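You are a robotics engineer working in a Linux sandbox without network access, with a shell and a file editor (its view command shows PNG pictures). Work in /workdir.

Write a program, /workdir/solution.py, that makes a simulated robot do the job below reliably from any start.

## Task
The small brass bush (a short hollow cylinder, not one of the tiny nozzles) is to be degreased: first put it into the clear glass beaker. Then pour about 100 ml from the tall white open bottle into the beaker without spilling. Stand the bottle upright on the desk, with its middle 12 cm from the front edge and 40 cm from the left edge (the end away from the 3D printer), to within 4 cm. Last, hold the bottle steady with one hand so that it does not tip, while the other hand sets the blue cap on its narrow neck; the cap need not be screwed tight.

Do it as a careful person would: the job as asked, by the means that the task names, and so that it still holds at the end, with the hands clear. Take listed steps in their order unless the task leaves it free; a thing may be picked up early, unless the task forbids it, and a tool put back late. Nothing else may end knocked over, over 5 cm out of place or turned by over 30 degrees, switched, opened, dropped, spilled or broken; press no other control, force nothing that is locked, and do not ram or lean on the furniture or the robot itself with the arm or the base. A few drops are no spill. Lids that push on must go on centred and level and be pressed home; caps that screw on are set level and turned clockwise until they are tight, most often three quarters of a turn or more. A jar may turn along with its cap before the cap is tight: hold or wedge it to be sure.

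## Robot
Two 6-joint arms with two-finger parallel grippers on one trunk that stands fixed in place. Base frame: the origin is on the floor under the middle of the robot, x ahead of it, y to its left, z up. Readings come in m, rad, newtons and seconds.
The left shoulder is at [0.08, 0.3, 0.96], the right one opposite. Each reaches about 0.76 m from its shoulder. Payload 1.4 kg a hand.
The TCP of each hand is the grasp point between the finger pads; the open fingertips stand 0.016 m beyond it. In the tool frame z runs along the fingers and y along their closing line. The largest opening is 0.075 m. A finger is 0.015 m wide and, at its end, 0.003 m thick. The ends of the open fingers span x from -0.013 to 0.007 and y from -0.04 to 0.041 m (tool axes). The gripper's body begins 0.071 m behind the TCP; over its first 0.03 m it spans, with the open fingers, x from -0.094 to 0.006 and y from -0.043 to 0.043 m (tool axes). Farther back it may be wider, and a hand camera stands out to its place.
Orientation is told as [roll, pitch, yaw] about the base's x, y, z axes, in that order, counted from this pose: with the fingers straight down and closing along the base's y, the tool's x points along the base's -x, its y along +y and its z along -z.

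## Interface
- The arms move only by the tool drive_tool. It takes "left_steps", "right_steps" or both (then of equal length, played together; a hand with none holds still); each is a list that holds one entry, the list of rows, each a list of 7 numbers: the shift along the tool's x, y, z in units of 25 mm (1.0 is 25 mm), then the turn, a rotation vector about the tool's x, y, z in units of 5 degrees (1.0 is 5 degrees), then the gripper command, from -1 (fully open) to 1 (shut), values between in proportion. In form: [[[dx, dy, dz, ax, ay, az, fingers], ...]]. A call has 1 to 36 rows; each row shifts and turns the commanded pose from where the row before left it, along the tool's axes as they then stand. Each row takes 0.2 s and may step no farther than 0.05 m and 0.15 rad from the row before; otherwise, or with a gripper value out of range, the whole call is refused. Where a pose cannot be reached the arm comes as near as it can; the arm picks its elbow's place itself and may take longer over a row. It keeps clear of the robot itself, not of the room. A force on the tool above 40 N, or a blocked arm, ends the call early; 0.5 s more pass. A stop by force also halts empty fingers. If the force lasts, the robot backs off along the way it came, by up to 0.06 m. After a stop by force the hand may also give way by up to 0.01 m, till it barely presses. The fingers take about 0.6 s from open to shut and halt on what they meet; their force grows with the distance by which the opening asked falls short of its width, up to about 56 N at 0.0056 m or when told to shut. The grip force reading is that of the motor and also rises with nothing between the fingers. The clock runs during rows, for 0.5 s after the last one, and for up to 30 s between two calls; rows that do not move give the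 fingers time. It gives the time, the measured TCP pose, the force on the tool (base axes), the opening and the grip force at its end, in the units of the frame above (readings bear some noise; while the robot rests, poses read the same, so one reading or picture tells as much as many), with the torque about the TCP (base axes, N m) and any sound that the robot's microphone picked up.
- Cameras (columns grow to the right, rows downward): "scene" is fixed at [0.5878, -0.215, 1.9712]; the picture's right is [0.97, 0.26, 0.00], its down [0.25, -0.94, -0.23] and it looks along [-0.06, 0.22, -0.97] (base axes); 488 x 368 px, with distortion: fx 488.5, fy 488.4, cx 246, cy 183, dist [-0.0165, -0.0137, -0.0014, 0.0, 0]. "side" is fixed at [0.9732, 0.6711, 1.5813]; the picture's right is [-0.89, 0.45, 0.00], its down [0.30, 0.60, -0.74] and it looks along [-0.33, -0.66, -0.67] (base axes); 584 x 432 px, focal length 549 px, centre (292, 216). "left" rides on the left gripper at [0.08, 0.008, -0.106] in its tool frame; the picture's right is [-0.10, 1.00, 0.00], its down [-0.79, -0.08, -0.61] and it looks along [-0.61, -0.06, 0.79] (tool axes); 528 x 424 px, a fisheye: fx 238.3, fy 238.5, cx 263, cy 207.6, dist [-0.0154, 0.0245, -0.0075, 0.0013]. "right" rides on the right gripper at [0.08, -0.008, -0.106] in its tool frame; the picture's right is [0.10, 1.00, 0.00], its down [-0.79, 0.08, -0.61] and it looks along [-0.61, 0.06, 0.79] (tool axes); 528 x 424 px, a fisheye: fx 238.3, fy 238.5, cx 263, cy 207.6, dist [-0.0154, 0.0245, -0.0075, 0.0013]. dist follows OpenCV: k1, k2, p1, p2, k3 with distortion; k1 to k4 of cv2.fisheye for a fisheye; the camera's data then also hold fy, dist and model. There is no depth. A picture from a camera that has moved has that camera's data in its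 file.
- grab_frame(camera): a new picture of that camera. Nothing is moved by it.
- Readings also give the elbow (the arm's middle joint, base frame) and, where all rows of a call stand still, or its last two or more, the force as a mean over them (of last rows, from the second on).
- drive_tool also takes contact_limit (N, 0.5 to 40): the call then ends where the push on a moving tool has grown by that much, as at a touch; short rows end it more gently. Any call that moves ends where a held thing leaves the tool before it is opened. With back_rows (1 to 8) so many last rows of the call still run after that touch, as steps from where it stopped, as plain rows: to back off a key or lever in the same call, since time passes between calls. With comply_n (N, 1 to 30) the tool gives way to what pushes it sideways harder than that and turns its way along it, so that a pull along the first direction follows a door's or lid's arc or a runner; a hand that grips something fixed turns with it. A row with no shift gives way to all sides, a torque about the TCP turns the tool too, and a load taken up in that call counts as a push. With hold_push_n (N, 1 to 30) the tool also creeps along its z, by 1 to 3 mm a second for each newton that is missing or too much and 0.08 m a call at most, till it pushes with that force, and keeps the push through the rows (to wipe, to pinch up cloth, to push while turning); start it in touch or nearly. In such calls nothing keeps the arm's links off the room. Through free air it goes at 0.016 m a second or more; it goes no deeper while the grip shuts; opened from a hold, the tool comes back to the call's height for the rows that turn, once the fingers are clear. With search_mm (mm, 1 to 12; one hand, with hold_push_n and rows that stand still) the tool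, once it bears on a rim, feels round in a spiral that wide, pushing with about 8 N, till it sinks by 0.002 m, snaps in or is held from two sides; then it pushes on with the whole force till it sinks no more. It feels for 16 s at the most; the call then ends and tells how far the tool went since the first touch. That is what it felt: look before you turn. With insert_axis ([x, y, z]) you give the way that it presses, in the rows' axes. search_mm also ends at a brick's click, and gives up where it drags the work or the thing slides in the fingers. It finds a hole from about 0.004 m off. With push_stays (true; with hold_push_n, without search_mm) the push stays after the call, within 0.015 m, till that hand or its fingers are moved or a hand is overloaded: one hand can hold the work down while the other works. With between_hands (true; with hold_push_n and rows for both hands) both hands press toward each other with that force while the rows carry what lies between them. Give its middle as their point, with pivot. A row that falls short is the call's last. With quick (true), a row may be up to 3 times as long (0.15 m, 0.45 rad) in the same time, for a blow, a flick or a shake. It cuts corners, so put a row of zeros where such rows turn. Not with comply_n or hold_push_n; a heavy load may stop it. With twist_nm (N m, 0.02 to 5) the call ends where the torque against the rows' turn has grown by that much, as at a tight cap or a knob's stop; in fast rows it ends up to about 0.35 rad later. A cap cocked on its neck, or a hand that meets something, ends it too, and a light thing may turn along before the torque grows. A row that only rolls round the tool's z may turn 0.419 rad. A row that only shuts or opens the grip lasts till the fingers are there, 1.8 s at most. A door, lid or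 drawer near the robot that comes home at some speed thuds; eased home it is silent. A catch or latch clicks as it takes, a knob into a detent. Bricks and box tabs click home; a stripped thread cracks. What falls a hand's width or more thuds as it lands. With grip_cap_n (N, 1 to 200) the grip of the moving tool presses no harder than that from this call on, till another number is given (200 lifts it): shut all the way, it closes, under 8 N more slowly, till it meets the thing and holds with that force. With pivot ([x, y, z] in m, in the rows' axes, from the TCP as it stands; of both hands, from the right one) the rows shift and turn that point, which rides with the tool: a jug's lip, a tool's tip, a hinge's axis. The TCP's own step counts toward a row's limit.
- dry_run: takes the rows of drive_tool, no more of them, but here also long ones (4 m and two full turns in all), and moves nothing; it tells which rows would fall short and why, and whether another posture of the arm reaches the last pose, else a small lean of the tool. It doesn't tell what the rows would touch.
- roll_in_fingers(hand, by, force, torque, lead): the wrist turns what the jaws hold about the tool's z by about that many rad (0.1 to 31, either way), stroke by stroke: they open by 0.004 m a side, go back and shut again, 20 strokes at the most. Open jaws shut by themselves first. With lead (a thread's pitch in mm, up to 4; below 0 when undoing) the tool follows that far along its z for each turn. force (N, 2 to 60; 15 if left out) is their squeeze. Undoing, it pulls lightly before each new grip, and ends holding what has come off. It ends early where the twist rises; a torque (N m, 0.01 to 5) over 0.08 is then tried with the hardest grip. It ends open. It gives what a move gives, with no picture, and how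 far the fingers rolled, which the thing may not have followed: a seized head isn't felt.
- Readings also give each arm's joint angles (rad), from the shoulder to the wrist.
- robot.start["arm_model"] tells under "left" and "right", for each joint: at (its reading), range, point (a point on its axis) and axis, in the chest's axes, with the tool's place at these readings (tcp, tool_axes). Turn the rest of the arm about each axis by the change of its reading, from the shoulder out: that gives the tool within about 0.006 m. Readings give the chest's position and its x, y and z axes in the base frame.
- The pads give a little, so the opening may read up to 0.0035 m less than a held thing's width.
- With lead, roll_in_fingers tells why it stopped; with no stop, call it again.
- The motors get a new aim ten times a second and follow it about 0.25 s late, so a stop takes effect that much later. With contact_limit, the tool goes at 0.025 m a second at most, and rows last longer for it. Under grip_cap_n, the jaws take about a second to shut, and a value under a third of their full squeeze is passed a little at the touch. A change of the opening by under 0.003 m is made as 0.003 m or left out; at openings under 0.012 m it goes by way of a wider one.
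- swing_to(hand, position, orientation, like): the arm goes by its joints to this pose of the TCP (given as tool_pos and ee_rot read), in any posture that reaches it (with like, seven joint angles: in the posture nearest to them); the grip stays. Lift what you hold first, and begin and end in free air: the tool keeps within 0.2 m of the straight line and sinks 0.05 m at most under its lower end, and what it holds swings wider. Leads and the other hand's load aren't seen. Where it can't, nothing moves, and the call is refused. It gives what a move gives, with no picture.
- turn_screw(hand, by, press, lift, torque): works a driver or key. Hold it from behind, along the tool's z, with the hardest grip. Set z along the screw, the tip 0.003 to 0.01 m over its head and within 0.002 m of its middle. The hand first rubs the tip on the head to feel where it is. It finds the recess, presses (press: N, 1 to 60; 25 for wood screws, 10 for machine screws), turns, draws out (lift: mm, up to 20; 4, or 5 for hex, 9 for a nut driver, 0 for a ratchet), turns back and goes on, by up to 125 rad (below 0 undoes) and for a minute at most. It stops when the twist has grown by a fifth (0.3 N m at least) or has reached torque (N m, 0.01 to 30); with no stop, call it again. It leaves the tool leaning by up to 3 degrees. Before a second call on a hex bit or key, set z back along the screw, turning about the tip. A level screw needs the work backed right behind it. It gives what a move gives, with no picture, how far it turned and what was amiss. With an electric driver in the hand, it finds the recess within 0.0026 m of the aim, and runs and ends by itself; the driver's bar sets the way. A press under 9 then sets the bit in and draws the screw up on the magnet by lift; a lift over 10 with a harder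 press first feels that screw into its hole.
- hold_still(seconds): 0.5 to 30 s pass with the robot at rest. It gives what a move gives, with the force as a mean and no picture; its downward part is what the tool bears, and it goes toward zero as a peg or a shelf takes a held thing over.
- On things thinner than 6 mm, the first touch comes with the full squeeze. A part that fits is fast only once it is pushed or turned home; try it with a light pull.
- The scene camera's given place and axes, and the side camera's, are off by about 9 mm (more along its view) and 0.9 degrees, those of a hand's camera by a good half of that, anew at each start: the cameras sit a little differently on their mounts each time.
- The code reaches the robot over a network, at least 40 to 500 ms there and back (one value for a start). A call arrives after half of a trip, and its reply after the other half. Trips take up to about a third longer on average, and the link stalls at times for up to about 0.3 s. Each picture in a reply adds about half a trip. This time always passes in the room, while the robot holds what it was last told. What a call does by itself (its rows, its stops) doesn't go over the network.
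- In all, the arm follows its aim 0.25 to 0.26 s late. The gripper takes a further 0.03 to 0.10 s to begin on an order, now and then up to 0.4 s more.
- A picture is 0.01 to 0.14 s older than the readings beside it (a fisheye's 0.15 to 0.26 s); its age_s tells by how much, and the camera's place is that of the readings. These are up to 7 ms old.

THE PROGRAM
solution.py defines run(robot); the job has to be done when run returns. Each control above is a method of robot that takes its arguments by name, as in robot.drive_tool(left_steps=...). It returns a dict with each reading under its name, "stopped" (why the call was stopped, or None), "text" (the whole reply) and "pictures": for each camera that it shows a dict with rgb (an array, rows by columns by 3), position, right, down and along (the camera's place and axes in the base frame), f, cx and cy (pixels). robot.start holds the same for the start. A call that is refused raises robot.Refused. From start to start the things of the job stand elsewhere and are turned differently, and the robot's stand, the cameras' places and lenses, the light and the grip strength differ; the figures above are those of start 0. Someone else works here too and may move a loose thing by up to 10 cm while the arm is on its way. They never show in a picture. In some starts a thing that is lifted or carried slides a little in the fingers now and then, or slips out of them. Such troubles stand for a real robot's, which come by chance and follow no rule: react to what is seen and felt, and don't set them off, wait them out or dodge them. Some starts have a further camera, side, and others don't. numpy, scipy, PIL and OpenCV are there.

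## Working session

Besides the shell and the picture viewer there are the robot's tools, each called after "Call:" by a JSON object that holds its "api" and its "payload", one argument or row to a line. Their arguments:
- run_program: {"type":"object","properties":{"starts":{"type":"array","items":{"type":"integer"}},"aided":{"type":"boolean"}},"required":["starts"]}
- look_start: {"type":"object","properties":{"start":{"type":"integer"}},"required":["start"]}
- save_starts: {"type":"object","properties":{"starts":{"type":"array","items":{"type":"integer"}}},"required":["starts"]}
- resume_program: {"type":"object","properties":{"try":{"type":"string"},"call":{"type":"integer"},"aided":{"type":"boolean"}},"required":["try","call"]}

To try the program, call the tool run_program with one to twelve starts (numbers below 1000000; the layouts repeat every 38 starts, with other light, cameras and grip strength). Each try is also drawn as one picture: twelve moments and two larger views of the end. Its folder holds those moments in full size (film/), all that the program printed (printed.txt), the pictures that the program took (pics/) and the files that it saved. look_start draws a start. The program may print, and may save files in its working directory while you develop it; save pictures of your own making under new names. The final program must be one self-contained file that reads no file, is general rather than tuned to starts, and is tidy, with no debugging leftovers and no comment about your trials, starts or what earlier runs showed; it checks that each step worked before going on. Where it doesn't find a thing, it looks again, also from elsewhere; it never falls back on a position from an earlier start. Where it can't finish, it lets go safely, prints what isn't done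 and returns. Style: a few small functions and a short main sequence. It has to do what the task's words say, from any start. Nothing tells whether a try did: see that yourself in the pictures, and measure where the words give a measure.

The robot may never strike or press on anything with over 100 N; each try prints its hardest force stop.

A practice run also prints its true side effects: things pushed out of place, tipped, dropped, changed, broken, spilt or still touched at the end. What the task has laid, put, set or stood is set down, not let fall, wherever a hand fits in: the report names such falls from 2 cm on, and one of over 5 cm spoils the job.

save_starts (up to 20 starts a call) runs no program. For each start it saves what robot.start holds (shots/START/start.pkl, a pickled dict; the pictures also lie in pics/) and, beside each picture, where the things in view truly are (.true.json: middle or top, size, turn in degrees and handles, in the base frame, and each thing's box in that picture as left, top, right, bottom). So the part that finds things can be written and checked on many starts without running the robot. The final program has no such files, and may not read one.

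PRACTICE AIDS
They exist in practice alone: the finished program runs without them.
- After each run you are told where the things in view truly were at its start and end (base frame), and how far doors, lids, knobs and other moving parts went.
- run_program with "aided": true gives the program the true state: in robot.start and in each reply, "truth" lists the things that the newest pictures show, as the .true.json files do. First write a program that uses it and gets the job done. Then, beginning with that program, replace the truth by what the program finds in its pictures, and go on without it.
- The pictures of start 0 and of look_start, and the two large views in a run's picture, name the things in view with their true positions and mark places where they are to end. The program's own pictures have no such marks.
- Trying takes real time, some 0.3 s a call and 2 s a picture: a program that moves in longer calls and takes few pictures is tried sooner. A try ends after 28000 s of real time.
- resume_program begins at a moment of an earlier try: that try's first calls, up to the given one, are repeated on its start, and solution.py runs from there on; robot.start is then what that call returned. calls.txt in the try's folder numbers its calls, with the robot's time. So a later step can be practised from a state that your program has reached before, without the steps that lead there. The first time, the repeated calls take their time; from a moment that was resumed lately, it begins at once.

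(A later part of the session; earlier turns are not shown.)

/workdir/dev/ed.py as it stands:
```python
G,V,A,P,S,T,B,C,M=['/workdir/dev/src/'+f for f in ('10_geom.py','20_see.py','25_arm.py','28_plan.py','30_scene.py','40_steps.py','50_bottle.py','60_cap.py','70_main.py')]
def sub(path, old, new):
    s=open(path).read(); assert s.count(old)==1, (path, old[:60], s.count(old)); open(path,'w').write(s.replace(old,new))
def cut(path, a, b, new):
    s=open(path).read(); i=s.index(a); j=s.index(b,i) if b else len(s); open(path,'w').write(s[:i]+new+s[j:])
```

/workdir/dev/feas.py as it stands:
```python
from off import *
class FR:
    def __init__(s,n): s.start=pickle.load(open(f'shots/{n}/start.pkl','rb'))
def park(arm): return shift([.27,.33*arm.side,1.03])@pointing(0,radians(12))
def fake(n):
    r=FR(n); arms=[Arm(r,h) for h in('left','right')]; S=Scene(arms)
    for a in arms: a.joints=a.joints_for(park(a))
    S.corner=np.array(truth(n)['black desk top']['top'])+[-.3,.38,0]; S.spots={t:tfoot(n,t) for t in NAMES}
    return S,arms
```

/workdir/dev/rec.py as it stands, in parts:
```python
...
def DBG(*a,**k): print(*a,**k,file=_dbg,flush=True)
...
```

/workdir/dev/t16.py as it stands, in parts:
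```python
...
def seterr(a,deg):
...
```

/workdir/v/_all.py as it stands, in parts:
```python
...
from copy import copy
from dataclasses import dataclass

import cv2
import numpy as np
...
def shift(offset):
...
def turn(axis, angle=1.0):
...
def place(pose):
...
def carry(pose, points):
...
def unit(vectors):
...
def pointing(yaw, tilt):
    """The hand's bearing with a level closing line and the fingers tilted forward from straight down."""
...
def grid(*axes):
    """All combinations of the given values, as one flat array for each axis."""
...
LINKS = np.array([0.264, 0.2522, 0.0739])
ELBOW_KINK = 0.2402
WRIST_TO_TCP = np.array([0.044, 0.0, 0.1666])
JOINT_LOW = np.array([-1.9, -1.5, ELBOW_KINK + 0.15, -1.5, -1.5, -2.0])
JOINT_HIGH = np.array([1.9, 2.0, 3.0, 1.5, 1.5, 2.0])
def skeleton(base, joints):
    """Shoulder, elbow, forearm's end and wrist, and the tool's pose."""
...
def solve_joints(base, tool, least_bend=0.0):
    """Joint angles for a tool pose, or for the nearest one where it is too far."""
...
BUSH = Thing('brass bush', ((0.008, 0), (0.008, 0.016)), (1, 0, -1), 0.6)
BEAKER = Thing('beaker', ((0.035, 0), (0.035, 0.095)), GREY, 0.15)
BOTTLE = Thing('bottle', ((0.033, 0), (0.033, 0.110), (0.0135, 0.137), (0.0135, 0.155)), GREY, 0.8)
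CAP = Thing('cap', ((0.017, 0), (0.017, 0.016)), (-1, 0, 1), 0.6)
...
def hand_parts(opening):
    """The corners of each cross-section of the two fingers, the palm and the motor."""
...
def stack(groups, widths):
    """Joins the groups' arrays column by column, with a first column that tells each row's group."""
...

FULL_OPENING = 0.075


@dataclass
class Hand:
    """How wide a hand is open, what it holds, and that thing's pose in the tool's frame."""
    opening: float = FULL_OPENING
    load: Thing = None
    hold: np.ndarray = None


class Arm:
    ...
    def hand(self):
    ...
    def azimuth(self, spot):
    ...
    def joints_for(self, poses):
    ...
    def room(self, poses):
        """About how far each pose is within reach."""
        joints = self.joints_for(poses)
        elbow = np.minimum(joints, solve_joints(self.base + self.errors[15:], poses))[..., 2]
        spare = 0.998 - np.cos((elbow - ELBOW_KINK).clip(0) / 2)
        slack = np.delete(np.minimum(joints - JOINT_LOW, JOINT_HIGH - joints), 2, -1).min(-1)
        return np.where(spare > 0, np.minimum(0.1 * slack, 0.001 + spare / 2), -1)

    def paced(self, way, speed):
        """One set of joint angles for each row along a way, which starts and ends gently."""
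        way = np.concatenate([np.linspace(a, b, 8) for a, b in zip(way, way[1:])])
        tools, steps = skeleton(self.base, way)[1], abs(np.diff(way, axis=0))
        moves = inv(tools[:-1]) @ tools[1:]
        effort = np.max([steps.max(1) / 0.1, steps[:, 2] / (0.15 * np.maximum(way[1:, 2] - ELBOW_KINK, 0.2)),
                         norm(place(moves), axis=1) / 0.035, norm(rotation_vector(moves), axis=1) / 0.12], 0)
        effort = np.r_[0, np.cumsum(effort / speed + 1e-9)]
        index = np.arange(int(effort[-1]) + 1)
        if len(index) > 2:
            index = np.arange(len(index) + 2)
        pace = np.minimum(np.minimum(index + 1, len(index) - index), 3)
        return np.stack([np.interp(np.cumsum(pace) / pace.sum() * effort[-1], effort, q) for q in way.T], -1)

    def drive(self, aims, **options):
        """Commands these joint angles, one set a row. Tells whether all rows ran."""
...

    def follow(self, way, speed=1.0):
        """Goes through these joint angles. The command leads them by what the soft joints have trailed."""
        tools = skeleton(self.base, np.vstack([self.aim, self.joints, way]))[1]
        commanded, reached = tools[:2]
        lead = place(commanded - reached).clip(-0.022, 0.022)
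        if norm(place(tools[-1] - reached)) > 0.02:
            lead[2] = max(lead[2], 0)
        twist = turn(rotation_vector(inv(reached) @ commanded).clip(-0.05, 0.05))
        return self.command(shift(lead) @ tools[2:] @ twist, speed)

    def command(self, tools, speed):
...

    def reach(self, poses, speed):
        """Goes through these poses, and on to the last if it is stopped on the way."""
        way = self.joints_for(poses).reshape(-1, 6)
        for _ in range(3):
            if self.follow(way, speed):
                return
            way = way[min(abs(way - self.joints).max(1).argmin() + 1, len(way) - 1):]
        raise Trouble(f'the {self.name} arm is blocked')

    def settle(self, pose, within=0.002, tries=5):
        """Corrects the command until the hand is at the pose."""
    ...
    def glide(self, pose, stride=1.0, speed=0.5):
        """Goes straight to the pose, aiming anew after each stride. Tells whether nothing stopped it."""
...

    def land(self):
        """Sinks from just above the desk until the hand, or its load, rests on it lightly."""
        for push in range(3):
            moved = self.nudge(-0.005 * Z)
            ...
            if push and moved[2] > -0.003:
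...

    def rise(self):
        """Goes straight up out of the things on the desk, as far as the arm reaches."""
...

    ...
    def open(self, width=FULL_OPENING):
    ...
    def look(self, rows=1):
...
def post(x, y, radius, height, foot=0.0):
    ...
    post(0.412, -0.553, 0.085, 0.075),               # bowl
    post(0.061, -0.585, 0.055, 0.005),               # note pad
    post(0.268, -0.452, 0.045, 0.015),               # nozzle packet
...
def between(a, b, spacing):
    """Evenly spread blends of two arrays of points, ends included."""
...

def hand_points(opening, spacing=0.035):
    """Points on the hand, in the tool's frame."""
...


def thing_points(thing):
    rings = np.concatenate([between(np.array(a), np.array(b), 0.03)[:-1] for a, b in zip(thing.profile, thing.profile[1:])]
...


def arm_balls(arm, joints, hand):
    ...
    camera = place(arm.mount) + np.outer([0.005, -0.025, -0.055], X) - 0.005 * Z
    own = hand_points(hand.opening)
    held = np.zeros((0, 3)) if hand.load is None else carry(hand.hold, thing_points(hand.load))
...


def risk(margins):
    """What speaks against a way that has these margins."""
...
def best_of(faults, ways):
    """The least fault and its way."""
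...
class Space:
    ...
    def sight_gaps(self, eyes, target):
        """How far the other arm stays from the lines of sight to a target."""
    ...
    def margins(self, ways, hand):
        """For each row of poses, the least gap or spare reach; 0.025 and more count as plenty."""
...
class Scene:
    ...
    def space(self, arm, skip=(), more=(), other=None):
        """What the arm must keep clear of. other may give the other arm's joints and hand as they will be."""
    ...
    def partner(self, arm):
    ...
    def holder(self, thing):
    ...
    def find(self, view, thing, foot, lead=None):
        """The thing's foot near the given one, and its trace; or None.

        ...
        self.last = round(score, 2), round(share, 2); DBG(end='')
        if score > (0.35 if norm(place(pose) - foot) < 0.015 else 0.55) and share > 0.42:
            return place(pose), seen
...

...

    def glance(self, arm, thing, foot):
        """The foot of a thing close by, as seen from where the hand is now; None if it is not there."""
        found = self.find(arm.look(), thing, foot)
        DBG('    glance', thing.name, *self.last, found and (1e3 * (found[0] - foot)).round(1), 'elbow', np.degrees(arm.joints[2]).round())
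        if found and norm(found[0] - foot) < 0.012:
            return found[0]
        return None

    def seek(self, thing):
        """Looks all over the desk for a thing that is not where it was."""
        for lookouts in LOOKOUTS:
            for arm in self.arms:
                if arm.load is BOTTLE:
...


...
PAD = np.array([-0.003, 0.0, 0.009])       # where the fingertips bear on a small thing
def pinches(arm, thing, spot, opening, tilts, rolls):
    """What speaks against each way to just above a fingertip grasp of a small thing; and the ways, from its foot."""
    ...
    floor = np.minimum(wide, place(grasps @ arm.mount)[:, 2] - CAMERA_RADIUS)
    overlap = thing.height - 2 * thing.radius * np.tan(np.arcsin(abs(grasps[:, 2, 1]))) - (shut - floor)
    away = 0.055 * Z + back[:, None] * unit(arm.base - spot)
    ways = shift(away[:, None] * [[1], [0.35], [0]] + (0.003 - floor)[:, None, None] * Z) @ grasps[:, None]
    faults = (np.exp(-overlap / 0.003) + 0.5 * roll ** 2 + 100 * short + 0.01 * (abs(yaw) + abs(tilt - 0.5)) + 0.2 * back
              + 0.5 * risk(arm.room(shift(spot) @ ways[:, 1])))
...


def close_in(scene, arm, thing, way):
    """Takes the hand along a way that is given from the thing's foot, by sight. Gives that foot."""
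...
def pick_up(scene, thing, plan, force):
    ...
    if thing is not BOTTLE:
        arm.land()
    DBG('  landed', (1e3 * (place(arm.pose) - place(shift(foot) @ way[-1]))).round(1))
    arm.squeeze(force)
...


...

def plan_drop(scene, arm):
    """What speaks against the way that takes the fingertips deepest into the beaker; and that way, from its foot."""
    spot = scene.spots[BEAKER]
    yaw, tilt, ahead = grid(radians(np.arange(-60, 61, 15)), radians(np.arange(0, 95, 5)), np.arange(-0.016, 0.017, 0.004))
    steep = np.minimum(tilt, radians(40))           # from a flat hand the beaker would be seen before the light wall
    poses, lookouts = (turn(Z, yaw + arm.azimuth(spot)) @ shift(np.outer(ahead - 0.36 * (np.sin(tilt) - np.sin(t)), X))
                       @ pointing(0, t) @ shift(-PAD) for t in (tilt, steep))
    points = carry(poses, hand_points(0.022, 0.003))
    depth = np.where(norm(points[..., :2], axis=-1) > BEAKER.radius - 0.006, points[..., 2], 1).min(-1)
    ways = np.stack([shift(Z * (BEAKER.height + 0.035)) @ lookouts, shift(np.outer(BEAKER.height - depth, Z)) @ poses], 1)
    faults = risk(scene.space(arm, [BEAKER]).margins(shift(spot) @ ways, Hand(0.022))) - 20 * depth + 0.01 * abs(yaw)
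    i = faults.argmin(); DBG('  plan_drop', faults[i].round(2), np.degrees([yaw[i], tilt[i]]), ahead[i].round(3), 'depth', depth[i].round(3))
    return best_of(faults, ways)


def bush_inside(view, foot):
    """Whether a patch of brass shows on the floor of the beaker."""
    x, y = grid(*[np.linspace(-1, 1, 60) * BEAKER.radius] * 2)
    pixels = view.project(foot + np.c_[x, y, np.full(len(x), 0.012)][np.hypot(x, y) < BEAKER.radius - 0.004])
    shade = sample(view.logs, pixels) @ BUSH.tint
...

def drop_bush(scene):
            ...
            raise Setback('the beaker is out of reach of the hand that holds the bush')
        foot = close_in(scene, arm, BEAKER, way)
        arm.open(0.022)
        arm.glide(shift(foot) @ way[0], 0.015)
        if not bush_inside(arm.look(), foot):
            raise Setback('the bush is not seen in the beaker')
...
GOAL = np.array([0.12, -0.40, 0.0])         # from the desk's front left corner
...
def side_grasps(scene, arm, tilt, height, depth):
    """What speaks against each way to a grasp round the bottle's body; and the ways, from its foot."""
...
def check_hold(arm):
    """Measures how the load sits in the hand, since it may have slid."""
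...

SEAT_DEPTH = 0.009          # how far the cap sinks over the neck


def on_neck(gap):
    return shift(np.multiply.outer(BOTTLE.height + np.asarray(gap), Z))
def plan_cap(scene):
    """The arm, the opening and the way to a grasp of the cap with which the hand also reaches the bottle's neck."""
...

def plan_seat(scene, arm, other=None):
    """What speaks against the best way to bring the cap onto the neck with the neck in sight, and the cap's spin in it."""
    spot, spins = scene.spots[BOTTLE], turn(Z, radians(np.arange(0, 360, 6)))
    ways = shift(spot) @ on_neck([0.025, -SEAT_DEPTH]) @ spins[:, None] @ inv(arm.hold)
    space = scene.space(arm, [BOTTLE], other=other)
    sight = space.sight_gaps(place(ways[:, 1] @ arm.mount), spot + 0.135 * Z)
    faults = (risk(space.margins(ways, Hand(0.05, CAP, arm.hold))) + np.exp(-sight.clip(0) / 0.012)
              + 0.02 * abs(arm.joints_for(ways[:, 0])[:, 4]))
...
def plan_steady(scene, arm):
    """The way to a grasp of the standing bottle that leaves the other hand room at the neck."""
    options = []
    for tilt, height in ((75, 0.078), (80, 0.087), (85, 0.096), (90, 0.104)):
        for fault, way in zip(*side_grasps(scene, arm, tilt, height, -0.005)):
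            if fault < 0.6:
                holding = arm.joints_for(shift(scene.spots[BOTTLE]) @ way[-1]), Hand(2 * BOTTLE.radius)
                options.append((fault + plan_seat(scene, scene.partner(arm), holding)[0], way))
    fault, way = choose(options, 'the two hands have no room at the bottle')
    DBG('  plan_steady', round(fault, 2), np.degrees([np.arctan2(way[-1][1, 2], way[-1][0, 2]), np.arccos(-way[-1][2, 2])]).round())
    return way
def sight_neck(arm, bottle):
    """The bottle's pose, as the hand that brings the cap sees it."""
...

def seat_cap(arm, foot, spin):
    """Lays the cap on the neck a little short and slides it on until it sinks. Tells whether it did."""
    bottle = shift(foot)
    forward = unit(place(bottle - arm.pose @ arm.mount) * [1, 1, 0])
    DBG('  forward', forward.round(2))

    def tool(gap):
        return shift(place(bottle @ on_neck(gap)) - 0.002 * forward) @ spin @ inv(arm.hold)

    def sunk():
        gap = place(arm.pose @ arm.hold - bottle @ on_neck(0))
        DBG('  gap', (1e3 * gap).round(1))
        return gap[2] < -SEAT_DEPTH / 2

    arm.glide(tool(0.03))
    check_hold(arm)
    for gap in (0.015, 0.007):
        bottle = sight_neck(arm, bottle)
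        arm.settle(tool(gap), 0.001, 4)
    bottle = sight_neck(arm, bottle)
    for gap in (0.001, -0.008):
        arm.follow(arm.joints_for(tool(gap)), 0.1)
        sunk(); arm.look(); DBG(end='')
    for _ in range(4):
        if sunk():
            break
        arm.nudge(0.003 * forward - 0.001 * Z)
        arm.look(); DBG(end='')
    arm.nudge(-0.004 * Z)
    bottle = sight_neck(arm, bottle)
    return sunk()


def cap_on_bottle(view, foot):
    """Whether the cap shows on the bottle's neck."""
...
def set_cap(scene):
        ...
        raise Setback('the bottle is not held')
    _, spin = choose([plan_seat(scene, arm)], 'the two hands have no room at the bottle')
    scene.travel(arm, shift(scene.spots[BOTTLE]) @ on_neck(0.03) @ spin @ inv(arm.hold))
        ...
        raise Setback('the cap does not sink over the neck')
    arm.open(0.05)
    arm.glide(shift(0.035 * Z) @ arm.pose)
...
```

```bash
cd /workdir && python3 - <<'E'
import sys; sys.path.insert(0,'dev')
from ed import *
sub(A,'''FULL_OPENING = 0.075
''','''FULL_OPENING = 0.075
PLAY = radians([0.23, 0.62, 0.3, 0.3, 0.33, 0.27])      # by how much each soft joint trails its command
SAG = radians([0, 0.65, 0.55, 1.3, 0, 0])               # how far the bottle's weight draws each joint down
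''')
sub(G,'''ELBOW_KINK = 0.2402
''','''ELBOW_KINK = 0.2402
LEAST_BEND = 0.3            # a straighter elbow does not come to rest
''')
sub(G,'ELBOW_KINK + 0.15, -1.5','ELBOW_KINK + LEAST_BEND, -1.5')
cut(A,"        elbow = np.minimum(joints, solve_joints(","    def paced(",'''        spare = 0.002 + (np.cos(LEAST_BEND / 2) - np.cos((joints[..., 2] - ELBOW_KINK).clip(0) / 2)) / 2
        return np.minimum(spare, 0.1 * np.delete(np.minimum(joints - JOINT_LOW, JOINT_HIGH - joints), 2, -1).min(-1))

''')
cut(A,"    def follow(","    def reach(",'''    def command(self, aims, speed):
        aims = solve_joints(self.base, skeleton(self.base, aims)[1], LEAST_BEND)
        return self.drive(self.paced(np.vstack([self.aim, aims]), speed))

    def follow(self, way, speed=1.0):
        """Goes through these joint angles. The command leads each joint by as much as it trails."""
        way, sag = np.vstack([self.joints, way]), SAG * (self.load is BOTTLE)
        leads = [(self.aim + sag - self.joints).clip(-PLAY - 0.02, PLAY + 0.02)]
        for step in np.diff(way, axis=0):
            usual = PLAY * np.clip(step / 0.005, -1, 1)
            afresh = abs(step) > np.where((usual - leads[-1]) * step > 0, 0.001, 0.02)
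            leads.append(np.where(afresh, usual, leads[-1]))
        return self.command(way - sag + [leads[1], *leads[1:]], speed)

    def press(self, pose, depth):
        """Edges toward the pose's place in plan and pushes deeper by depth. Gives how far the hand has sunk."""
        height = place(self.pose)[2]
        self.command(self.aim - self.joints + self.joints_for(shift(Z * (height - depth - place(pose)[2])) @ pose), 0.1)
        return height - place(self.pose)[2]

''')
cut(A,"    def land(","    def rise(",'''    def land(self, pose):
        """Sinks from a pose just above the desk until the hand, or its load, rests on it lightly."""
        self.follow(self.joints_for(shift(-0.005 * Z) @ pose), 0.1)
        DBG('  land', (1e3 * place(self.pose - pose)).round(1), 'elbow', np.degrees(self.joints[2]).round())
        for _ in range(3):
            sunk = self.press(pose, 0.004)
            DBG('  land', (1e3 * place(self.pose - pose)).round(1))
            if sunk < 0.002:
                break

''')
# glances
cut(S,"    def glance(","    def seek(",'''    def glance(self, arm, thing, foot):
        """The foot of a thing close by, as seen from where the hand is now; None if it is not there."""
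        view = arm.look()
        found = self.find(view, thing, foot)
        DBG('    glance', thing.name, *self.last, found and (1e3 * (found[0] - foot)).round(1), 'elbow', np.degrees(arm.joints[2]).round())
        if not found:
            return None
        change, sight = found[0] - foot, unit(foot - place(view.camera))
        change -= 0.7 * (change @ sight) * sight        # a picture tells the bearing better than the range
        return foot + change if norm(change) < 0.012 else None

''')
sub(S,"else 0.55) and share > 0.42:","else 0.55) and share > (0.25 if score > 0.85 else 0.42):")
# pinches
sub(T,"np.tan(np.arcsin(abs(grasps[:, 2, 1]))) - (shut - floor)","np.tan(np.arcsin(abs(grasps[:, 2, 1]))) - 0.3 * (shut - wide) - (wide - floor)")
sub(T,"np.exp(-overlap / 0.003) + 0.5 * roll ** 2","np.exp(1 - overlap / 0.003) + 0.2 * roll ** 2")
sub(T,"        arm.land()\n","        arm.land(shift(foot) @ way[-1])\n")
sub(B,"    arm.land()\n","    arm.land(shift(0.005 * Z) @ down)\n")
cut(T,"def plan_drop(","def bush_inside(",'''def plan_drop(scene, arm):
    """What speaks against the way that takes the bush deepest into the beaker; and that way, from the beaker's foot."""
    spot = scene.spots[BEAKER]
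    held = PAD if arm.load is None else place(arm.hold @ shift(Z * BUSH.height / 2))
    yaw, tilt, ahead = grid(radians(np.arange(-60, 61, 15)), radians(np.arange(0, 95, 5)), np.arange(-0.016, 0.017, 0.004))
    steep = np.minimum(tilt, radians(40))           # from a flat hand the beaker would be seen before the light wall
    poses, lookouts = (turn(Z, yaw + arm.azimuth(spot)) @ shift(np.outer(ahead - 0.36 * (np.sin(tilt) - np.sin(t)), X))
                       @ pointing(0, t) @ shift(-held) for t in (tilt, steep))
    points = carry(poses, hand_points(0.026, 0.003))
    depth = np.where(norm(points[..., :2], axis=-1) > BEAKER.radius - 0.006, points[..., 2], 1).min(-1) - 0.003
    ways = shift(BEAKER.height * Z) @ np.stack([shift(0.04 * Z) @ lookouts, shift(0.03 * Z) @ poses,
                                                shift(np.outer(-depth, Z)) @ poses], 1)
    faults = (risk(scene.space(arm, [BEAKER]).margins(shift(spot) @ ways, Hand(0.026))) + risk(0.02 - abs(ahead)) / 2
              - 20 * depth + 0.01 * abs(yaw))
    i = faults.argmin(); DBG('  plan_drop', faults[i].round(2), np.degrees([yaw[i], tilt[i]]), ahead[i].round(3), 'depth', depth[i].round(3))
    return best_of(faults, ways)


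''')
sub(T,'''        foot = close_in(scene, arm, BEAKER, way)
        arm.open(0.022)
        arm.glide(shift(foot) @ way[0], 0.015)
''','''        foot = close_in(scene, arm, BEAKER, way[:2])
        lookout, above, inside = shift(foot) @ way
        arm.glide(inside, 0.015)
        DBG('  inside', (1e3 * place(arm.pose - inside)).round(1))
        arm.open(0.026)
        arm.glide(above, 0.015)
        arm.glide(lookout)
''')
sub(P,"post(0.061, -0.585, 0.055, 0.005),  ","post(0.061, -0.585, 0.055, 0.010),  ")
cut(C,"def seat_cap(","def cap_on_bottle(",'''def seat_cap(arm, foot, spin):
    """Lays the cap on the neck and slides it along the line of sight until it sinks. Tells whether it did."""
    bottle = shift(foot)
    forward = unit(place(bottle - arm.pose @ arm.mount) * [1, 1, 0])
    DBG('  forward', forward.round(2))

    def tool(gap, ahead=0.0):
        return shift(place(bottle @ on_neck(gap)) + ahead * forward) @ spin @ inv(arm.hold)

    def sunk():
        gap = place(arm.pose @ arm.hold - bottle @ on_neck(0))
        arm.look(); DBG('  gap', (1e3 * gap).round(1))
        return gap[2] < -SEAT_DEPTH / 2

    arm.glide(tool(0.03))
    check_hold(arm)
    for gap in (0.015, 0.007):
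        bottle = sight_neck(arm, bottle)
        arm.settle(tool(gap), 0.001, 4)
    bottle = sight_neck(arm, bottle)
    arm.follow(arm.joints_for(tool(-0.002)), 0.1)
    for count, ahead in enumerate((0, 0, 1, 2, 3, 4, 5, 6, 3, 0, -2, -3)):
        if sunk():
            break
        arm.press(tool(0, ahead / 1000), 0.003 if count < 2 else 0.001)
    arm.press(arm.pose, 0.005)
    bottle = sight_neck(arm, bottle)
    return sunk()


''')
E
grep -n "nudge\|\.land(" dev/src/*; cat dev/t16.py | cut -c1-250; cat dev/t19.py; cat dev/mk.sh
```

```text
dev/src/40_steps.py:51:        arm.land(shift(foot) @ way[-1])
dev/src/50_bottle.py:224:    arm.land(shift(0.005 * Z) @ down)
# offline feasibility of the whole plan chain: python3 dev/t16.py WRIST_ERR_DEG layouts...
from feas import *
import off, builtins
def seterr(a,deg):
    e=np.zeros(18); e[3]=radians(deg)
    e[15:]=place(skeleton(a.base,a.home)[1]-arm_model(a.base,a.home,e)[1]); a.errors=e; a.joints=a.joints_for(park(a))
def go(S,a,pose,tag,out):
    r=S.space(a).route(pose,a.hand)
    if r is None: out.append('NOROUTE:'+tag)
    a.joints=a.joints_for(pose)
def el(a,p): return int(np.degrees(a.joints_for(p)[2]))
def chain(n,deg,move=None):
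    S,arms=fake(n); out=[]; F=[]
    import lg
    for a in arms: seterr(a,deg); S.views.append(View(a,a.robot.start['pictures'][a.name],.075))
    if move: move(S)
    _c=off.choose
    def ch(o,c):
        b=_c(o,c); F.append(b[0]); return b
    off.choose=ch
    try:
        a,op,way=plan_bush(S); w=shift(S.spots[BUSH])@way; ang=np.degrees(Rotation.from_matrix(way[-1][:3,:3]).as_euler('ZYZ')*[1,-1,1]+[0,np.pi,0]).round().astype(int)
        out.append('bush %.2f %s t%d r%d e%d/%d'%(F[-1],a.name[0],ang[1],ang[2],el(a,w[1]),el(a,w[2]))); a.opening=op; go(S,a,w[0],'bush',out)
        a.load,a.hold,a.opening=BUSH,inv(shift(-.003*Z)@way[-1]),.015; del S.spots[BUSH]
        f,w=plan_drop(S,a); w=shift(S.spots[BEAKER])@w; out.append('drop %.2f e%d'%(f,el(a,w[1]))); go(S,a,w[0],'drop',out); a.load=None; a.opening=.022; go(S,a,park(a),'park1',out); a.opening=.075
        a,op,way=plan_bottle(S); w=shift(S.spots[BOTTLE])@way; out.append('bottle %.2f %s'%(F[-1],a.name[0])); go(S,a,w[0],'bottle',out)
        a.load,a.hold,a.opening=BOTTLE,inv(way[-1]),.065; a.joints=a.joints_for(shift(.04*Z)@w[-1]); del S.spots[BOTTLE]; b=S.partner(a)
        f,m,sp=plan_pour(S,a,a.hold); B=shift(S.spots[BEAKER])@tipped(m,sp,POUR_ANGLES); out.append('pour %.2f e%d'%(f,min(el(a,p@inv(a.hold)) for p in B)))
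        f,p=plan_watch(S,b,B); S.travel=lambda arm,pose,speed=1:go(S,arm,pose,'aside',out)
        if f>.85: hold_aside(S,a); f,p=plan_watch(S,b,B)
        out.append('watch %.2f'%f); go(S,b,p,'watch',out); go(S,a,B[0]@inv(a.hold),'pour',out)
        a.joints=a.joints_for(shift(S.spots[BEAKER]+.02*Z)@tipped(m,sp,0.)@inv(a.hold)); go(S,b,park(b),'park2',out)
        S.travel=lambda arm,pose,speed=1:go(S,arm,pose,'aside',out); hold_aside(S,a)
        b,op,way=plan_cap(S); w=shift(S.spots[CAP])@way; out.append('cap %.2f t%d'%(F[-1],np.degrees(np.arccos(-way[-1][2,2])).round())); b.opening=op; go(S,b,w[0],'cap',out)
        b.load,b.hold,b.opening=CAP,inv(shift(-.003*Z)@way[-1]),.033; del S.spots[CAP]; go(S,b,park(b),'park3',out)
        f,w=plan_stand(S,a,a.hand,S.corner+GOAL,.012); out.append('stand %.2f'%f); go(S,a,w[0],'stand',out); S.spots[BOTTLE]=on_desk(place(w[1]@a.hold)); a.load=None; a.opening=.075
        a.joints=a.joints_for(w[2]); go(S,a,park(a),'park4',out)
        w=shift(S.spots[BOTTLE])@plan_steady(S,a); go(S,a,w[0],'steady',out); a.joints=a.joints_for(w[-1]); a.opening=.065; f0=F[-1]
        f,spin=plan_seat(S,b); p=shift(S.spots[BOTTLE])@on_neck([.03,-.009])@spin@inv(b.hold); hd=lambda p:np.degrees(np.arctan2(p[1,2],p[0,2]))
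        out.append('steady %.2f seat %.2f sep %d gap %d e%d/%d'%(f0,f,hd(w[-1])-hd(p[1]),1e3*S.space(b,[BOTTLE]).gaps(b.joints_for(p),b.hand).min(),el(a,w[-1]),el(b,p[1]))); go(S,b,p[0],'seat',out)
    except Trouble as t: out.append('TROUBLE '+str(t))
    off.choose=_c
    return '%d %+d '%(n,deg)+' | '.join(out)
if __name__=='__main__':
    for n in sys.argv[2:] or range(38): print(chain(int(n),int(sys.argv[1])),flush=True)
import sys,re
lim=dict(bush=.6,drop=.3,bottle=.6,pour=.4,watch=.9,cap=.3,stand=.2,steady=.75)
for f in sys.argv[1:]:
    L=open(f).read().splitlines(); print(f,len(L))
    for l in L:
        m=re.match(r'(\d+ \S+) (.*)',l)
        if not m: print(l); continue
        bad=[p for p in m[2].split(' | ') if p.split()[0] not in lim or float(p.split()[1])>lim[p.split()[0]]]
        if bad: print(' ',m[1],' | '.join(bad))
#!/bin/sh
cd /workdir; cat dev/src/*.py ${1:+dev/$1.py} dev/rec.py > solution.py; python3 -m py_compile solution.py
```

```bash
cd /workdir && sh dev/mk.sh && (timeout 560 python3 dev/t16.py 3 > v/c1.txt 2>&1 & timeout 560 python3 dev/t16.py -3 > v/c2.txt 2>&1; wait); python3 dev/t19.py v/c1.txt v/c2.txt
```

```text
v/c1.txt 30
  0 +3 steady 0.91 seat 0.88 sep 85 gap 1 e121/54
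  2 +3 steady 0.78 seat 0.29 sep 180 gap 12 e150/72
  4 +3 steady 0.79 seat 0.20 sep 164 gap 14 e106/53
  5 +3 steady 0.78 seat 0.20 sep 166 gap 14 e106/51
  6 +3 steady 0.91 seat 0.88 sep 85 gap 1 e121/54
  7 +3 steady 0.78 seat 0.25 sep 182 gap 9 e150/51
  12 +3 steady 0.81 seat 0.80 sep 86 gap 0 e130/74
  15 +3 steady 0.81 seat 0.83 sep 123 gap -2 e130/50
  18 +3 steady 0.76 seat 0.62 sep 136 gap 3 e145/54
  23 +3 steady 0.88 seat 0.39 sep 142 gap 9 e93/46
  26 +3 steady 0.99 seat 0.57 sep 167 gap 2 e148/65
  28 +3 steady 0.79 seat 0.78 sep 122 gap -2 e130/51
v/c2.txt 32
  0 -3 steady 0.90 seat 0.53 sep 131 gap 1 e80/50
  1 -3 steady 0.76 seat 0.61 sep 111 gap 0 e140/65
  2 -3 steady 0.78 seat 0.30 sep 180 gap 12 e144/64
  5 -3 bush 0.74 r t52 r30 e42/42
  6 -3 steady 0.88 seat 0.53 sep 131 gap 1 e80/50
  7 -3 steady 0.90 seat 0.37 sep 176 gap 9 e144/47
  8 -3 steady 0.78 seat 0.23 sep 160 gap 13 e115/50
  9 -3 steady 0.88 seat 0.54 sep 131 gap 1 e80/51
  13 -3 bush 1.08 l t64 r40 e55/39
  14 -3 steady 0.85 seat 0.55 sep 111 gap 0 e140/64
  16 -3 bush 2.38 l t64 r40 e49/29
  18 -3 steady 0.78 seat 0.22 sep 160 gap 13 e115/50
  20 -3 steady 0.80 seat 0.29 sep 144 gap 12 e103/47
  24 -3 steady 0.80 seat 0.24 sep 159 gap 13 e115/51
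  25 -3 bush 1.39 l t60 r30 e50/31
  30 -3 bush 1.86 l t60 r30 e49/29 | drop 1.08 e51 | bottle 2.12 l | pour 1.96 e31
```

```bash
cd /workdir && python3 - <<'E'
import sys; sys.path.insert(0,'dev')
from ed import *
sub(C,"for tilt, height in ((75, 0.078), (80, 0.087), (85, 0.096), (90, 0.104)):","for tilt, height in ((70, 0.08), (75, 0.079), (75, 0.089), (80, 0.088), (80, 0.098), (85, 0.098), (90, 0.104)):")
sub(C,"np.degrees([np.arctan2(way[-1][1, 2], way[-1][0, 2]), np.arccos(-way[-1][2, 2])]).round())","np.degrees([np.arctan2(way[-1][1, 2], way[-1][0, 2]), np.arccos(-way[-1][2, 2])]).round(), way[-1][2, 3].round(3))")
E
(timeout 560 python3 dev/t16.py 3 0 2 4 6 12 15 18 23 26 28 > v/c1.txt 2>&1 & timeout 560 python3 dev/t16.py -3 0 1 6 7 9 14 33 34 35 37 > v/c2.txt 2>&1; wait); sed -E 's/ bush.*steady/ steady/' v/c1.txt v/c2.txt; python3 dev/t19.py v/c2.txt | tail -4
```

```text
0 +3 steady 0.65 seat 0.52 sep 131 gap 2 e93/52
2 +3 steady 0.29 seat 0.19 sep 176 gap 14 e161/65
4 +3 steady 0.49 seat 0.43 sep 154 gap 7 e118/53
6 +3 steady 0.65 seat 0.52 sep 131 gap 3 e93/52
12 +3 steady 0.40 seat 0.33 sep 162 gap 7 e112/52
15 +3 steady 0.37 seat 0.30 sep 163 gap 7 e112/50
18 +3 steady 0.46 seat 0.39 sep 156 gap 9 e134/54
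23 +3 steady 0.59 seat 0.54 sep 132 gap 3 e105/46
26 +3 steady 0.70 seat 0.63 sep 179 gap 4 e148/63
28 +3 steady 0.38 seat 0.32 sep 162 gap 7 e112/51
0 -3 steady 0.75 seat 0.68 sep 127 gap 2 e97/47
1 -3 steady 0.49 seat 0.39 sep 159 gap 6 e122/51
6 -3 steady 0.74 seat 0.67 sep 127 gap 2 e97/47
7 -3 steady 0.53 seat 0.41 sep 166 gap 3 e155/47
9 -3 steady 0.77 seat 0.72 sep 127 gap 2 e97/47
14 -3 steady 0.53 seat 0.47 sep 147 gap 3 e111/61
33 -3 steady 0.56 seat 0.53 sep 149 gap 4 e108/46
34 -3 steady 0.43 seat 0.36 sep 162 gap 7 e122/47
35 -3 steady 0.13 seat 0.09 sep -178 gap 12 e128/64
37 -3 steady 0.24 seat 0.18 sep 176 gap 15 e116/52
v/c2.txt 10
  9 -3 steady 0.77 seat 0.72 sep 127 gap 2 e97/47
  35 -3 bush 0.86 l t60 r30 e43/32
```

```bash
cd /workdir && cat > dev/t24.py <<'E'
from t16 import *
def dense(opening):
    P=[]
    for k,part in enumerate(hand_parts(opening)):
        for a,b in zip(part,part[1:]):
            s=between(a,b,.003); s=between(s[...,[0,3],:],s[...,[1,2],:],.003); s=between(s[...,0,:],s[...,1,:],.003).reshape(-1,3); P.append(s)
    return np.concatenate(P)
for n in map(int,sys.argv[2:]):
    S,arms=fake(n)
    for a in arms: seterr(a,int(sys.argv[1]))
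    b,op,way=plan_cap(S); a=S.partner(b); b.load,b.hold,b.opening=CAP,inv(shift(-.003*Z)@way[-1]),.033; del S.spots[CAP]; S.spots[BOTTLE]=S.corner+GOAL; spot=S.spots[BOTTLE]; print(n,'holder',a.name)
    for tilt,height in ((70, 0.08), (75, 0.079), (75, 0.089), (80, 0.088), (80, 0.098), (85, 0.098), (90, 0.104)):
        R=[]
        for fault,w in zip(*side_grasps(S,a,tilt,height,-.005)):
            if fault<.9:
                H=shift(spot)@w[-1]; f,spin=plan_seat(S,b,(a.joints_for(H),Hand(.066)))
                if spin is None: continue
                R.append((fault+f,fault,f,H,shift(spot)@on_neck(-.009)@spin@inv(b.hold)))
        if not R: print('  ',tilt,height,'none'); continue
        t,f0,f,H,Cp=min(R,key=lambda r:r[0]); pa,pb=carry(H,dense(.066)),dense(.05); d,i=cKDTree(pa).query(carry(Cp,pb)); j=d.argmin(); hd=lambda p:np.degrees(np.arctan2(p[1,2],p[0,2]))
        sp=S.space(b,[BOTTLE],other=(a.joints_for(H),Hand(.066)))
        print('  ',tilt,height,'own %.2f seat %.2f hd %d/%d dense %.0f model %.0f sight %.0f'%(f0,f,hd(H),hd(Cp),1e3*d.min(),1e3*sp.margins(Cp[None,None],Hand(.05,CAP,b.hold))[0],1e3*sp.sight_gaps(place(Cp@b.mount),spot+.135*Z)),'at cap-hand',1e3*pb[j],'holder',1e3*dense(.066)[i[j]])
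E
python3 dev/t24.py -3 0 7 1 14
```

```text
0 holder left
   70 0.08 own 0.01 seat 0.82 hd -38/70 dense 0 model 2 sight 20 at cap-hand [  1.3  36.8 -23.8] holder [-85.2 -35.8 -54.0]
   75 0.079 own 0.03 seat 0.77 hd -58/64 dense 0 model 2 sight 32 at cap-hand [ -5.0  40.4 -18.0] holder [-91.1 -35.8 -45.0]
   75 0.089 own 0.01 seat 0.91 hd -48/46 dense 0 model 2 sight 19 at cap-hand [ -1.7  48.6 -37.7] holder [-88.2 -36.3 -65.6]
   80 0.088 own 0.04 seat 0.58 hd -48/64 dense 0 model 4 sight 30 at cap-hand [  1.8  46.5 -32.6] holder [-91.1 -47.1 -42.0]
   80 0.098 own 0.01 seat 0.69 hd -58/70 dense 0 model 3 sight 30 at cap-hand [-16.6  50.0 -30.0] holder [-91.7 -44.0 -40.3]
   85 0.098 own 0.27 seat 0.13 hd -98/70 dense 14 model 12 sight 44 at cap-hand [-11.0  28.0  16.0] holder [-52.5 -33.0 -26.2]
   90 0.104 own 0.09 seat 0.32 hd -58/70 dense 11 model 8 sight 28 at cap-hand [-34.7  47.8 -26.2] holder [-97.0 -33.0 -42.0]
7 holder right
   70 0.08 own 0.06 seat 0.47 hd 75/-104 dense 4 model 5 sight 46 at cap-hand [-15.7  30.6   9.1] holder [-78.5 -33.0 -36.0]
   75 0.079 own 0.44 seat 0.25 hd 75/-104 dense 10 model 8 sight 50 at cap-hand [-11.0  28.0  16.0] holder [-73.2 -33.0 -34.3]
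   75 0.089 own 0.07 seat 0.33 hd 75/-104 dense 10 model 6 sight 47 at cap-hand [-11.0  28.0  16.0] holder [-62.6 -33.0 -30.9]
   80 0.088 own 0.50 seat 0.15 hd 65/-110 dense 14 model 10 sight 49 at cap-hand [-11.0 -28.0  16.0] holder [-65.3  33.0 -31.7]
   80 0.098 own 0.09 seat 0.19 hd 65/-110 dense 12 model 10 sight 44 at cap-hand [-11.0 -28.0  16.0] holder [-55.0  33.0 -27.5]
   85 0.098 none
   90 0.104 none
1 holder left
   70 0.08 own 0.01 seat 0.63 hd -64/103 dense 1 model 3 sight 44 at cap-hand [-20.1  35.0  -2.0] holder [-88.9 -33.0 -40.3]
   75 0.079 own 0.03 seat 0.45 hd -64/103 dense 5 model 5 sight 48 at cap-hand [-25.6  36.0  -4.0] holder [-94.4 -33.0 -41.1]
   75 0.089 own 0.01 seat 0.52 hd -54/97 dense 0 model 4 sight 41 at cap-hand [-24.1  39.0 -10.0] holder [-88.9 -33.0 -40.3]
   80 0.088 own 0.04 seat 0.31 hd -64/97 dense 9 model 6 sight 47 at cap-hand [-27.4  37.0  -6.0] holder [-89.1 -33.0 -39.4]
   80 0.098 own 0.10 seat 0.21 hd -74/97 dense 10 model 9 sight 44 at cap-hand [-11.0  28.0  16.0] holder [-52.5 -33.0 -26.2]
   85 0.098 own 0.04 seat 0.16 hd -64/97 dense 13 model 11 sight 41 at cap-hand [-11.0  28.0  16.0] holder [-55.0 -33.0 -27.5]
   90 0.104 own 0.15 seat 0.10 hd -74/97 dense 17 model 14 sight 41 at cap-hand [-11.0  28.0  16.0] holder [-47.5 -33.0 -23.8]
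14 holder left
   70 0.08 own 0.02 seat 0.69 hd -77/96 dense 0 model 2 sight 44 at cap-hand [-27.4 -37.0  -6.0] holder [-91.7  38.5 -40.3]
   75 0.079 own 0.02 seat 0.36 hd -67/96 dense 0 model 6 sight 46 at cap-hand [-23.1  40.0 -12.0] holder [-97.0 -35.8 -42.0]
   75 0.089 own 0.01 seat 0.57 hd -57/90 dense 0 model 3 sight 40 at cap-hand [-16.0  41.9 -20.0] holder [-91.1 -35.8 -42.0]
   80 0.088 own 0.04 seat 0.34 hd -77/96 dense 6 model 6 sight 51 at cap-hand [-36.4  42.0 -16.0] holder [-97.0 -38.6 -42.0]
   80 0.098 own 0.02 seat 0.36 hd -77/96 dense 2 model 6 sight 47 at cap-hand [-45.0  38.7 -22.5] holder [-97.0 -35.8 -42.0]
   85 0.098 own 0.04 seat 0.16 hd -77/96 dense 10 model 11 sight 48 at cap-hand [-47.5  46.2 -23.8] holder [-97.0 -44.3 -42.0]
   90 0.104 own 0.08 seat 0.14 hd -77/90 dense 11 model 11 sight 44 at cap-hand [-52.5  47.8 -26.2] holder [-97.0 -41.5 -42.0]
```

```bash
cd /workdir && python3 - <<'E'
import sys; sys.path.insert(0,'dev')
from ed import *
cut(P,"def hand_points(","def thing_points(",'''@lru_cache(maxsize=None)
def hand_points(opening, spacing):
    """Points on the hand, in the tool's frame."""
    points = []
    for part in hand_parts(opening):
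        for a, b in zip(part, part[1:]):
            sheet = between(a, b, spacing)
            sheet = between(sheet[..., [0, 3], :], sheet[..., [1, 2], :], spacing)
            points.append(between(sheet[..., 0, :], sheet[..., 1, :], spacing).reshape(-1, 3))
    return np.unique(np.concatenate(points).round(5), axis=0)


''')
sub(P,"own = hand_points(hand.opening)","own = hand_points(hand.opening, hand.spacing)")
sub(G,"from dataclasses import dataclass\n","from dataclasses import dataclass\nfrom functools import lru_cache\n")
sub(A,'''    """How wide a hand is open, what it holds, and that thing's pose in the tool's frame."""''','''    """How wide a hand is open, what it holds, that thing's pose in the tool's frame, and how finely to model it."""''')
sub(A,"    hold: np.ndarray = None\n","    hold: np.ndarray = None\n    spacing: float = 0.032\n")
sub(T,"hand_points(0.026, 0.003)","hand_points(0.026, 0.005)")
sub(C,'''def plan_seat(scene, arm, other=None):
    """What speaks against the best way to bring the cap onto the neck with the neck in sight, and the cap's spin in it."""''','''def plan_seat(scene, arm, holding):
    """What speaks against the best way to bring the cap onto the neck in plain sight, and the cap's spin in it.

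    holding gives the joint angles of the arm that steadies the bottle.
    """''')
sub(C,"space = scene.space(arm, [BOTTLE], other=other)","space = scene.space(arm, [BOTTLE], other=(holding, Hand(2 * BOTTLE.radius, spacing=0.008)))")
sub(C,"Hand(0.05, CAP, arm.hold)","Hand(CAP_RELEASE, CAP, arm.hold, 0.012)")
sub(C,"holding = arm.joints_for(shift(scene.spots[BOTTLE]) @ way[-1]), Hand(2 * BOTTLE.radius)","holding = arm.joints_for(shift(scene.spots[BOTTLE]) @ way[-1])")
sub(C,"plan_seat(scene, arm)]","plan_seat(scene, arm, holder.joints)]")
sub(C,"arm.open(0.05)","arm.open(CAP_RELEASE)")
sub(C,"over the neck\n\n","over the neck\nCAP_RELEASE = 0.045         # the opening that lets go of it\n\n")
sub('/workdir/dev/t16.py',"plan_seat(S,b)","plan_seat(S,b,a.joints)")
sub('/workdir/dev/t24.py',"plan_seat(S,b,(a.joints_for(H),Hand(.066)))","plan_seat(S,b,a.joints_for(H))")
sub('/workdir/dev/t24.py',"dense(.05)","dense(.045)")
sub('/workdir/dev/t24.py',"Hand(.066)))","Hand(.066,spacing=.008)))")
sub('/workdir/dev/t24.py',"Hand(.05,CAP,b.hold)","Hand(.045,CAP,b.hold,.012)")
E
python3 - <<'E'
import sys; sys.path.insert(0,'/workdir/dev')
from feas import *
print([len(hand_points(.066,s)) for s in (.032,.012,.008,.005)])
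S,arms=fake(0); t=time.time(); plan_drop(S,arms[0]); print('drop',time.time()-t)
b,op,way=plan_cap(S); a=S.partner(b); b.load,b.hold,b.opening=CAP,inv(shift(-.003*Z)@way[-1]),.033; del S.spots[CAP]; S.spots[BOTTLE]=S.corner+GOAL
t=time.time(); plan_steady(S,a); print('steady',time.time()-t)
E
python3 dev/t24.py -3 0 14 | cut -c1-90
```

```text
[204, 1645, 3959, 13734]
drop 3.604177951812744
steady 7.486468315124512
0 holder left
   70 0.08 own 0.01 seat inf hd -58/28 dense 0 model -3 sight 9 at cap-hand [-19.4  36.2 -
   75 0.079 own 0.03 seat inf hd -58/28 dense 0 model -3 sight 15 at cap-hand [  3.2  44.1
   75 0.089 own 0.01 seat inf hd -58/28 dense 0 model -3 sight 13 at cap-hand [  3.9  48.8
   80 0.088 own 0.04 seat inf hd -58/28 dense 0 model -3 sight 18 at cap-hand [ -1.5  47.5
   80 0.098 own 0.01 seat inf hd -58/28 dense 0 model -3 sight 14 at cap-hand [  0.6  38.7
   85 0.098 own 0.27 seat 0.13 hd -98/70 dense 16 model 12 sight 43 at cap-hand [-11.0  25
   90 0.104 own 0.09 seat 0.26 hd -58/70 dense 13 model 10 sight 27 at cap-hand [-36.4  46
14 holder left
   70 0.08 own 0.37 seat inf hd -87/36 dense 0 model -3 sight 26 at cap-hand [-20.8  42.1 
   75 0.079 own 0.05 seat 0.80 hd -77/102 dense 3 model 1 sight 48 at cap-hand [-31.0  36.
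   75 0.089 own 0.02 seat 0.92 hd -77/102 dense 1 model 1 sight 47 at cap-hand [-36.4  39.
   80 0.088 own 0.04 seat 0.52 hd -77/96 dense 6 model 4 sight 51 at cap-hand [-36.4  39.5
   80 0.098 own 0.02 seat 0.65 hd -77/102 dense 5 model 3 sight 46 at cap-hand [-47.5  41.
   85 0.098 own 0.04 seat 0.32 hd -77/96 dense 10 model 6 sight 47 at cap-hand [-47.5  43.
   90 0.104 own 0.08 seat 0.17 hd -77/96 dense 15 model 11 sight 45 at cap-hand [-55.0  46
```

```bash
cd /workdir && python3 - <<'E'
import sys; sys.path.insert(0,'dev')
from ed import *
sub(T,"    points = carry(poses, hand_points(0.026, 0.005))\n","    fingers = hand_points(0.026, 0.005)\n    points = carry(poses, fingers[fingers[:, 2] > -0.035])\n")
sub(C,"((70, 0.08), (75, 0.079), (75, 0.089), (80, 0.088), (80, 0.098), (85, 0.098), (90, 0.104))","((75, 0.083), (80, 0.091), (85, 0.097), (85, 0.104), (90, 0.104), (90, 0.109))")
E
sh dev/mk.sh; (timeout 570 python3 dev/t16.py 3 0 2 4 6 12 15 18 23 26 28 7 > v/c1.txt 2>&1;  timeout 300 python3 dev/t16.py -3 0 1 7 9 14 33 34 > v/c2.txt 2>&1) & (/usr/bin/time -f '%M kB' python3 dev/mock.py 30 2>&1| tail -5;  python3 dev/mock.py 3 slip:bush:6 move:cap:2 2>&1| tail -8); wait;  sed -E 's/ bush.*(drop \S+).*steady/ \1 steady/' v/c1.txt v/c2.txt
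```

```text
bash: line 183: /usr/bin/time: No such file or directory
  grip cap [-4.632 3.754 -5.765]
Setback: the cap does not stay in the fingers.
  grip cap [-4.638 3.762 -6.257]
Setback: the cap does not stay in the fingers.
  grip cap [-4.64 3.761 -6.257]
Setback: the cap does not stay in the fingers.
Stopped: the cap does not stay in the fingers. Not done: stand the bottle at its place; set the cap on the bottle.
mock 3 calls 510 pics 79 cpu 59 | bush in True ml 93 goal off 121 seated False held [None, None]
0 +3 drop -0.36 steady 0.76 seat 0.60 sep 133 gap 9 e106/45
2 +3 drop -0.30 steady 0.42 seat 0.14 sep 176 gap 14 e161/65
4 +3 drop -0.28 steady 0.42 seat 0.24 sep 154 gap 16 e119/53
6 +3 drop -0.03 steady 0.75 seat 0.60 sep 133 gap 9 e106/45
12 +3 drop -0.12 steady 0.35 seat 0.18 sep 162 gap 15 e113/52
15 +3 drop -0.28 steady 0.37 seat 0.20 sep 163 gap 16 e113/50
18 +3 drop -0.25 steady 0.56 seat 0.42 sep 172 gap 12 e119/46
23 +3 drop 0.08 steady 0.77 seat 0.63 sep 132 gap 8 e106/46
26 +3 bush -0.20 l t48 r0 e54/48 | drop -0.30 e119 | bottle 0.12 r | pour 0.09 e68 | watch 0.37 | cap 0.03 t15 | stand 0.02 | TROUBLE the two hands have no room at the bottle
28 +3 drop -0.21 steady 0.33 seat 0.18 sep 162 gap 16 e113/51
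7 +3 drop -0.25 steady 0.51 seat 0.22 sep 172 gap 9 e161/51
0 -3 drop -0.38 steady 0.84 seat 0.68 sep 127 gap 8 e98/47
1 -3 drop -0.22 steady 0.41 seat 0.19 sep 159 gap 14 e124/51
7 -3 drop -0.25 steady 0.74 seat 0.52 sep 176 gap 8 e144/47
9 -3 drop -0.38 steady 0.84 seat 0.69 sep 127 gap 7 e98/47
14 -3 drop -0.34 steady 0.55 seat 0.26 sep 159 gap 12 e115/51
33 -3 drop -0.24 steady 0.48 seat 0.32 sep 143 gap 11 e112/53
34 -3 drop -0.32 steady 0.43 seat 0.22 sep 156 gap 13 e124/54
```

```bash
cd /workdir && cat > dev/t24.py <<'E'
from t16 import *
import off
for n in map(int,sys.argv[2:]):
    S,arms=fake(n)
    for a in arms: seterr(a,int(sys.argv[1]))
    goal=S.corner+GOAL; cap=S.spots.pop(CAP); del S.spots[BOTTLE]; del S.spots[BUSH]; print(n,'goal',1e3*goal[:2],'cap',1e3*cap[:2])
    for b in arms:
        s=b.name
        for tilt in (0,15,25,35,42,48,55):
            S.spots.pop(BOTTLE,0); b.load=None
            f,w=pinches(b,CAP,cap,.055,(tilt,),(0,)); f=f+risk(S.space(b).margins(shift(cap)@w,Hand(.055))); f,way=best_of(f,w)
            if f==np.inf: s+=' | %d -'%tilt; continue
            a=S.partner(b); b.load,b.hold,b.opening=CAP,inv(shift(-.003*Z)@way[-1]),.033; S.spots[BOTTLE]=goal
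            F=[]; c=off.choose; off.choose=lambda o,t:(F.append(min([x[0] for x in o],default=9)),c(o,t))[1]
            try: plan_steady(S,a)
            except Trouble: pass
            off.choose=c; s+=' | %d grasp %.2f steady %.2f'%(tilt,f,F[0])
        b.load=None; print('  ',s,flush=True)
E
python3 dev/t24.py 3 26 2 & python3 dev/t24.py -3 0 7 > v/o2.txt; wait; cat v/o2.txt
```

```text
26 goal [370.0 -50.0] cap [371.0  30.0]
   left | 0 grasp 0.03 steady 1.18 | 15 grasp 0.03 steady inf | 25 grasp 0.05 steady 0.66 | 35 grasp 0.05 steady 0.41 | 42 grasp 0.05 steady 0.41 | 48 grasp 0.05 steady 0.42 | 55 grasp 0.26 steady 0.40
   right | 0 grasp 0.04 steady 1.00 | 15 grasp 0.04 steady 1.14 | 25 grasp 0.04 steady 0.36 | 35 grasp 0.03 steady 0.27 | 42 grasp 0.03 steady 0.26 | 48 grasp 0.03 steady 0.27 | 55 grasp 0.24 steady 0.24
2 goal [370.0 -150.0] cap [403.0 -70.0]
   left | 0 grasp 0.05 steady inf | 15 grasp 0.39 steady inf | 25 - | 35 grasp 1.31 steady 0.41 | 42 grasp 0.27 steady 0.43 | 48 grasp 0.07 steady 0.42 | 55 grasp 0.23 steady 0.40
   right | 0 - | 15 - | 25 grasp 0.63 steady 0.42 | 35 grasp 0.09 steady 0.25 | 42 grasp 0.03 steady 0.25 | 48 grasp 0.03 steady 0.25 | 55 grasp 0.24 steady 0.21
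0 goal [570.0 -100.0] cap [566.0 -20.0]
   left | 0 - | 15 - | 25 - | 35 grasp 0.02 steady inf | 42 grasp 0.02 steady inf | 48 grasp 0.03 steady 1.61 | 55 grasp 0.24 steady 0.48
   right | 0 - | 15 - | 25 grasp 0.19 steady inf | 35 grasp 0.02 steady 0.57 | 42 grasp 0.02 steady 0.35 | 48 grasp 0.03 steady 0.33 | 55 grasp 0.22 steady 0.29
7 goal [370.0 -150.0] cap [320.0 -35.0]
   left | 0 grasp 0.02 steady inf | 15 grasp 0.02 steady inf | 25 grasp 0.02 steady inf | 35 grasp 0.02 steady 0.74 | 42 grasp 0.02 steady 0.46 | 48 grasp 0.03 steady 0.44 | 55 grasp 0.22 steady 0.42
   right | 0 grasp 0.03 steady 0.50 | 15 grasp 0.02 steady 0.72 | 25 grasp 0.02 steady 0.21 | 35 grasp 0.02 steady 0.14 | 42 grasp 0.02 steady 0.14 | 48 grasp 0.03 steady 0.14 | 55 grasp 0.24 steady 0.12
```

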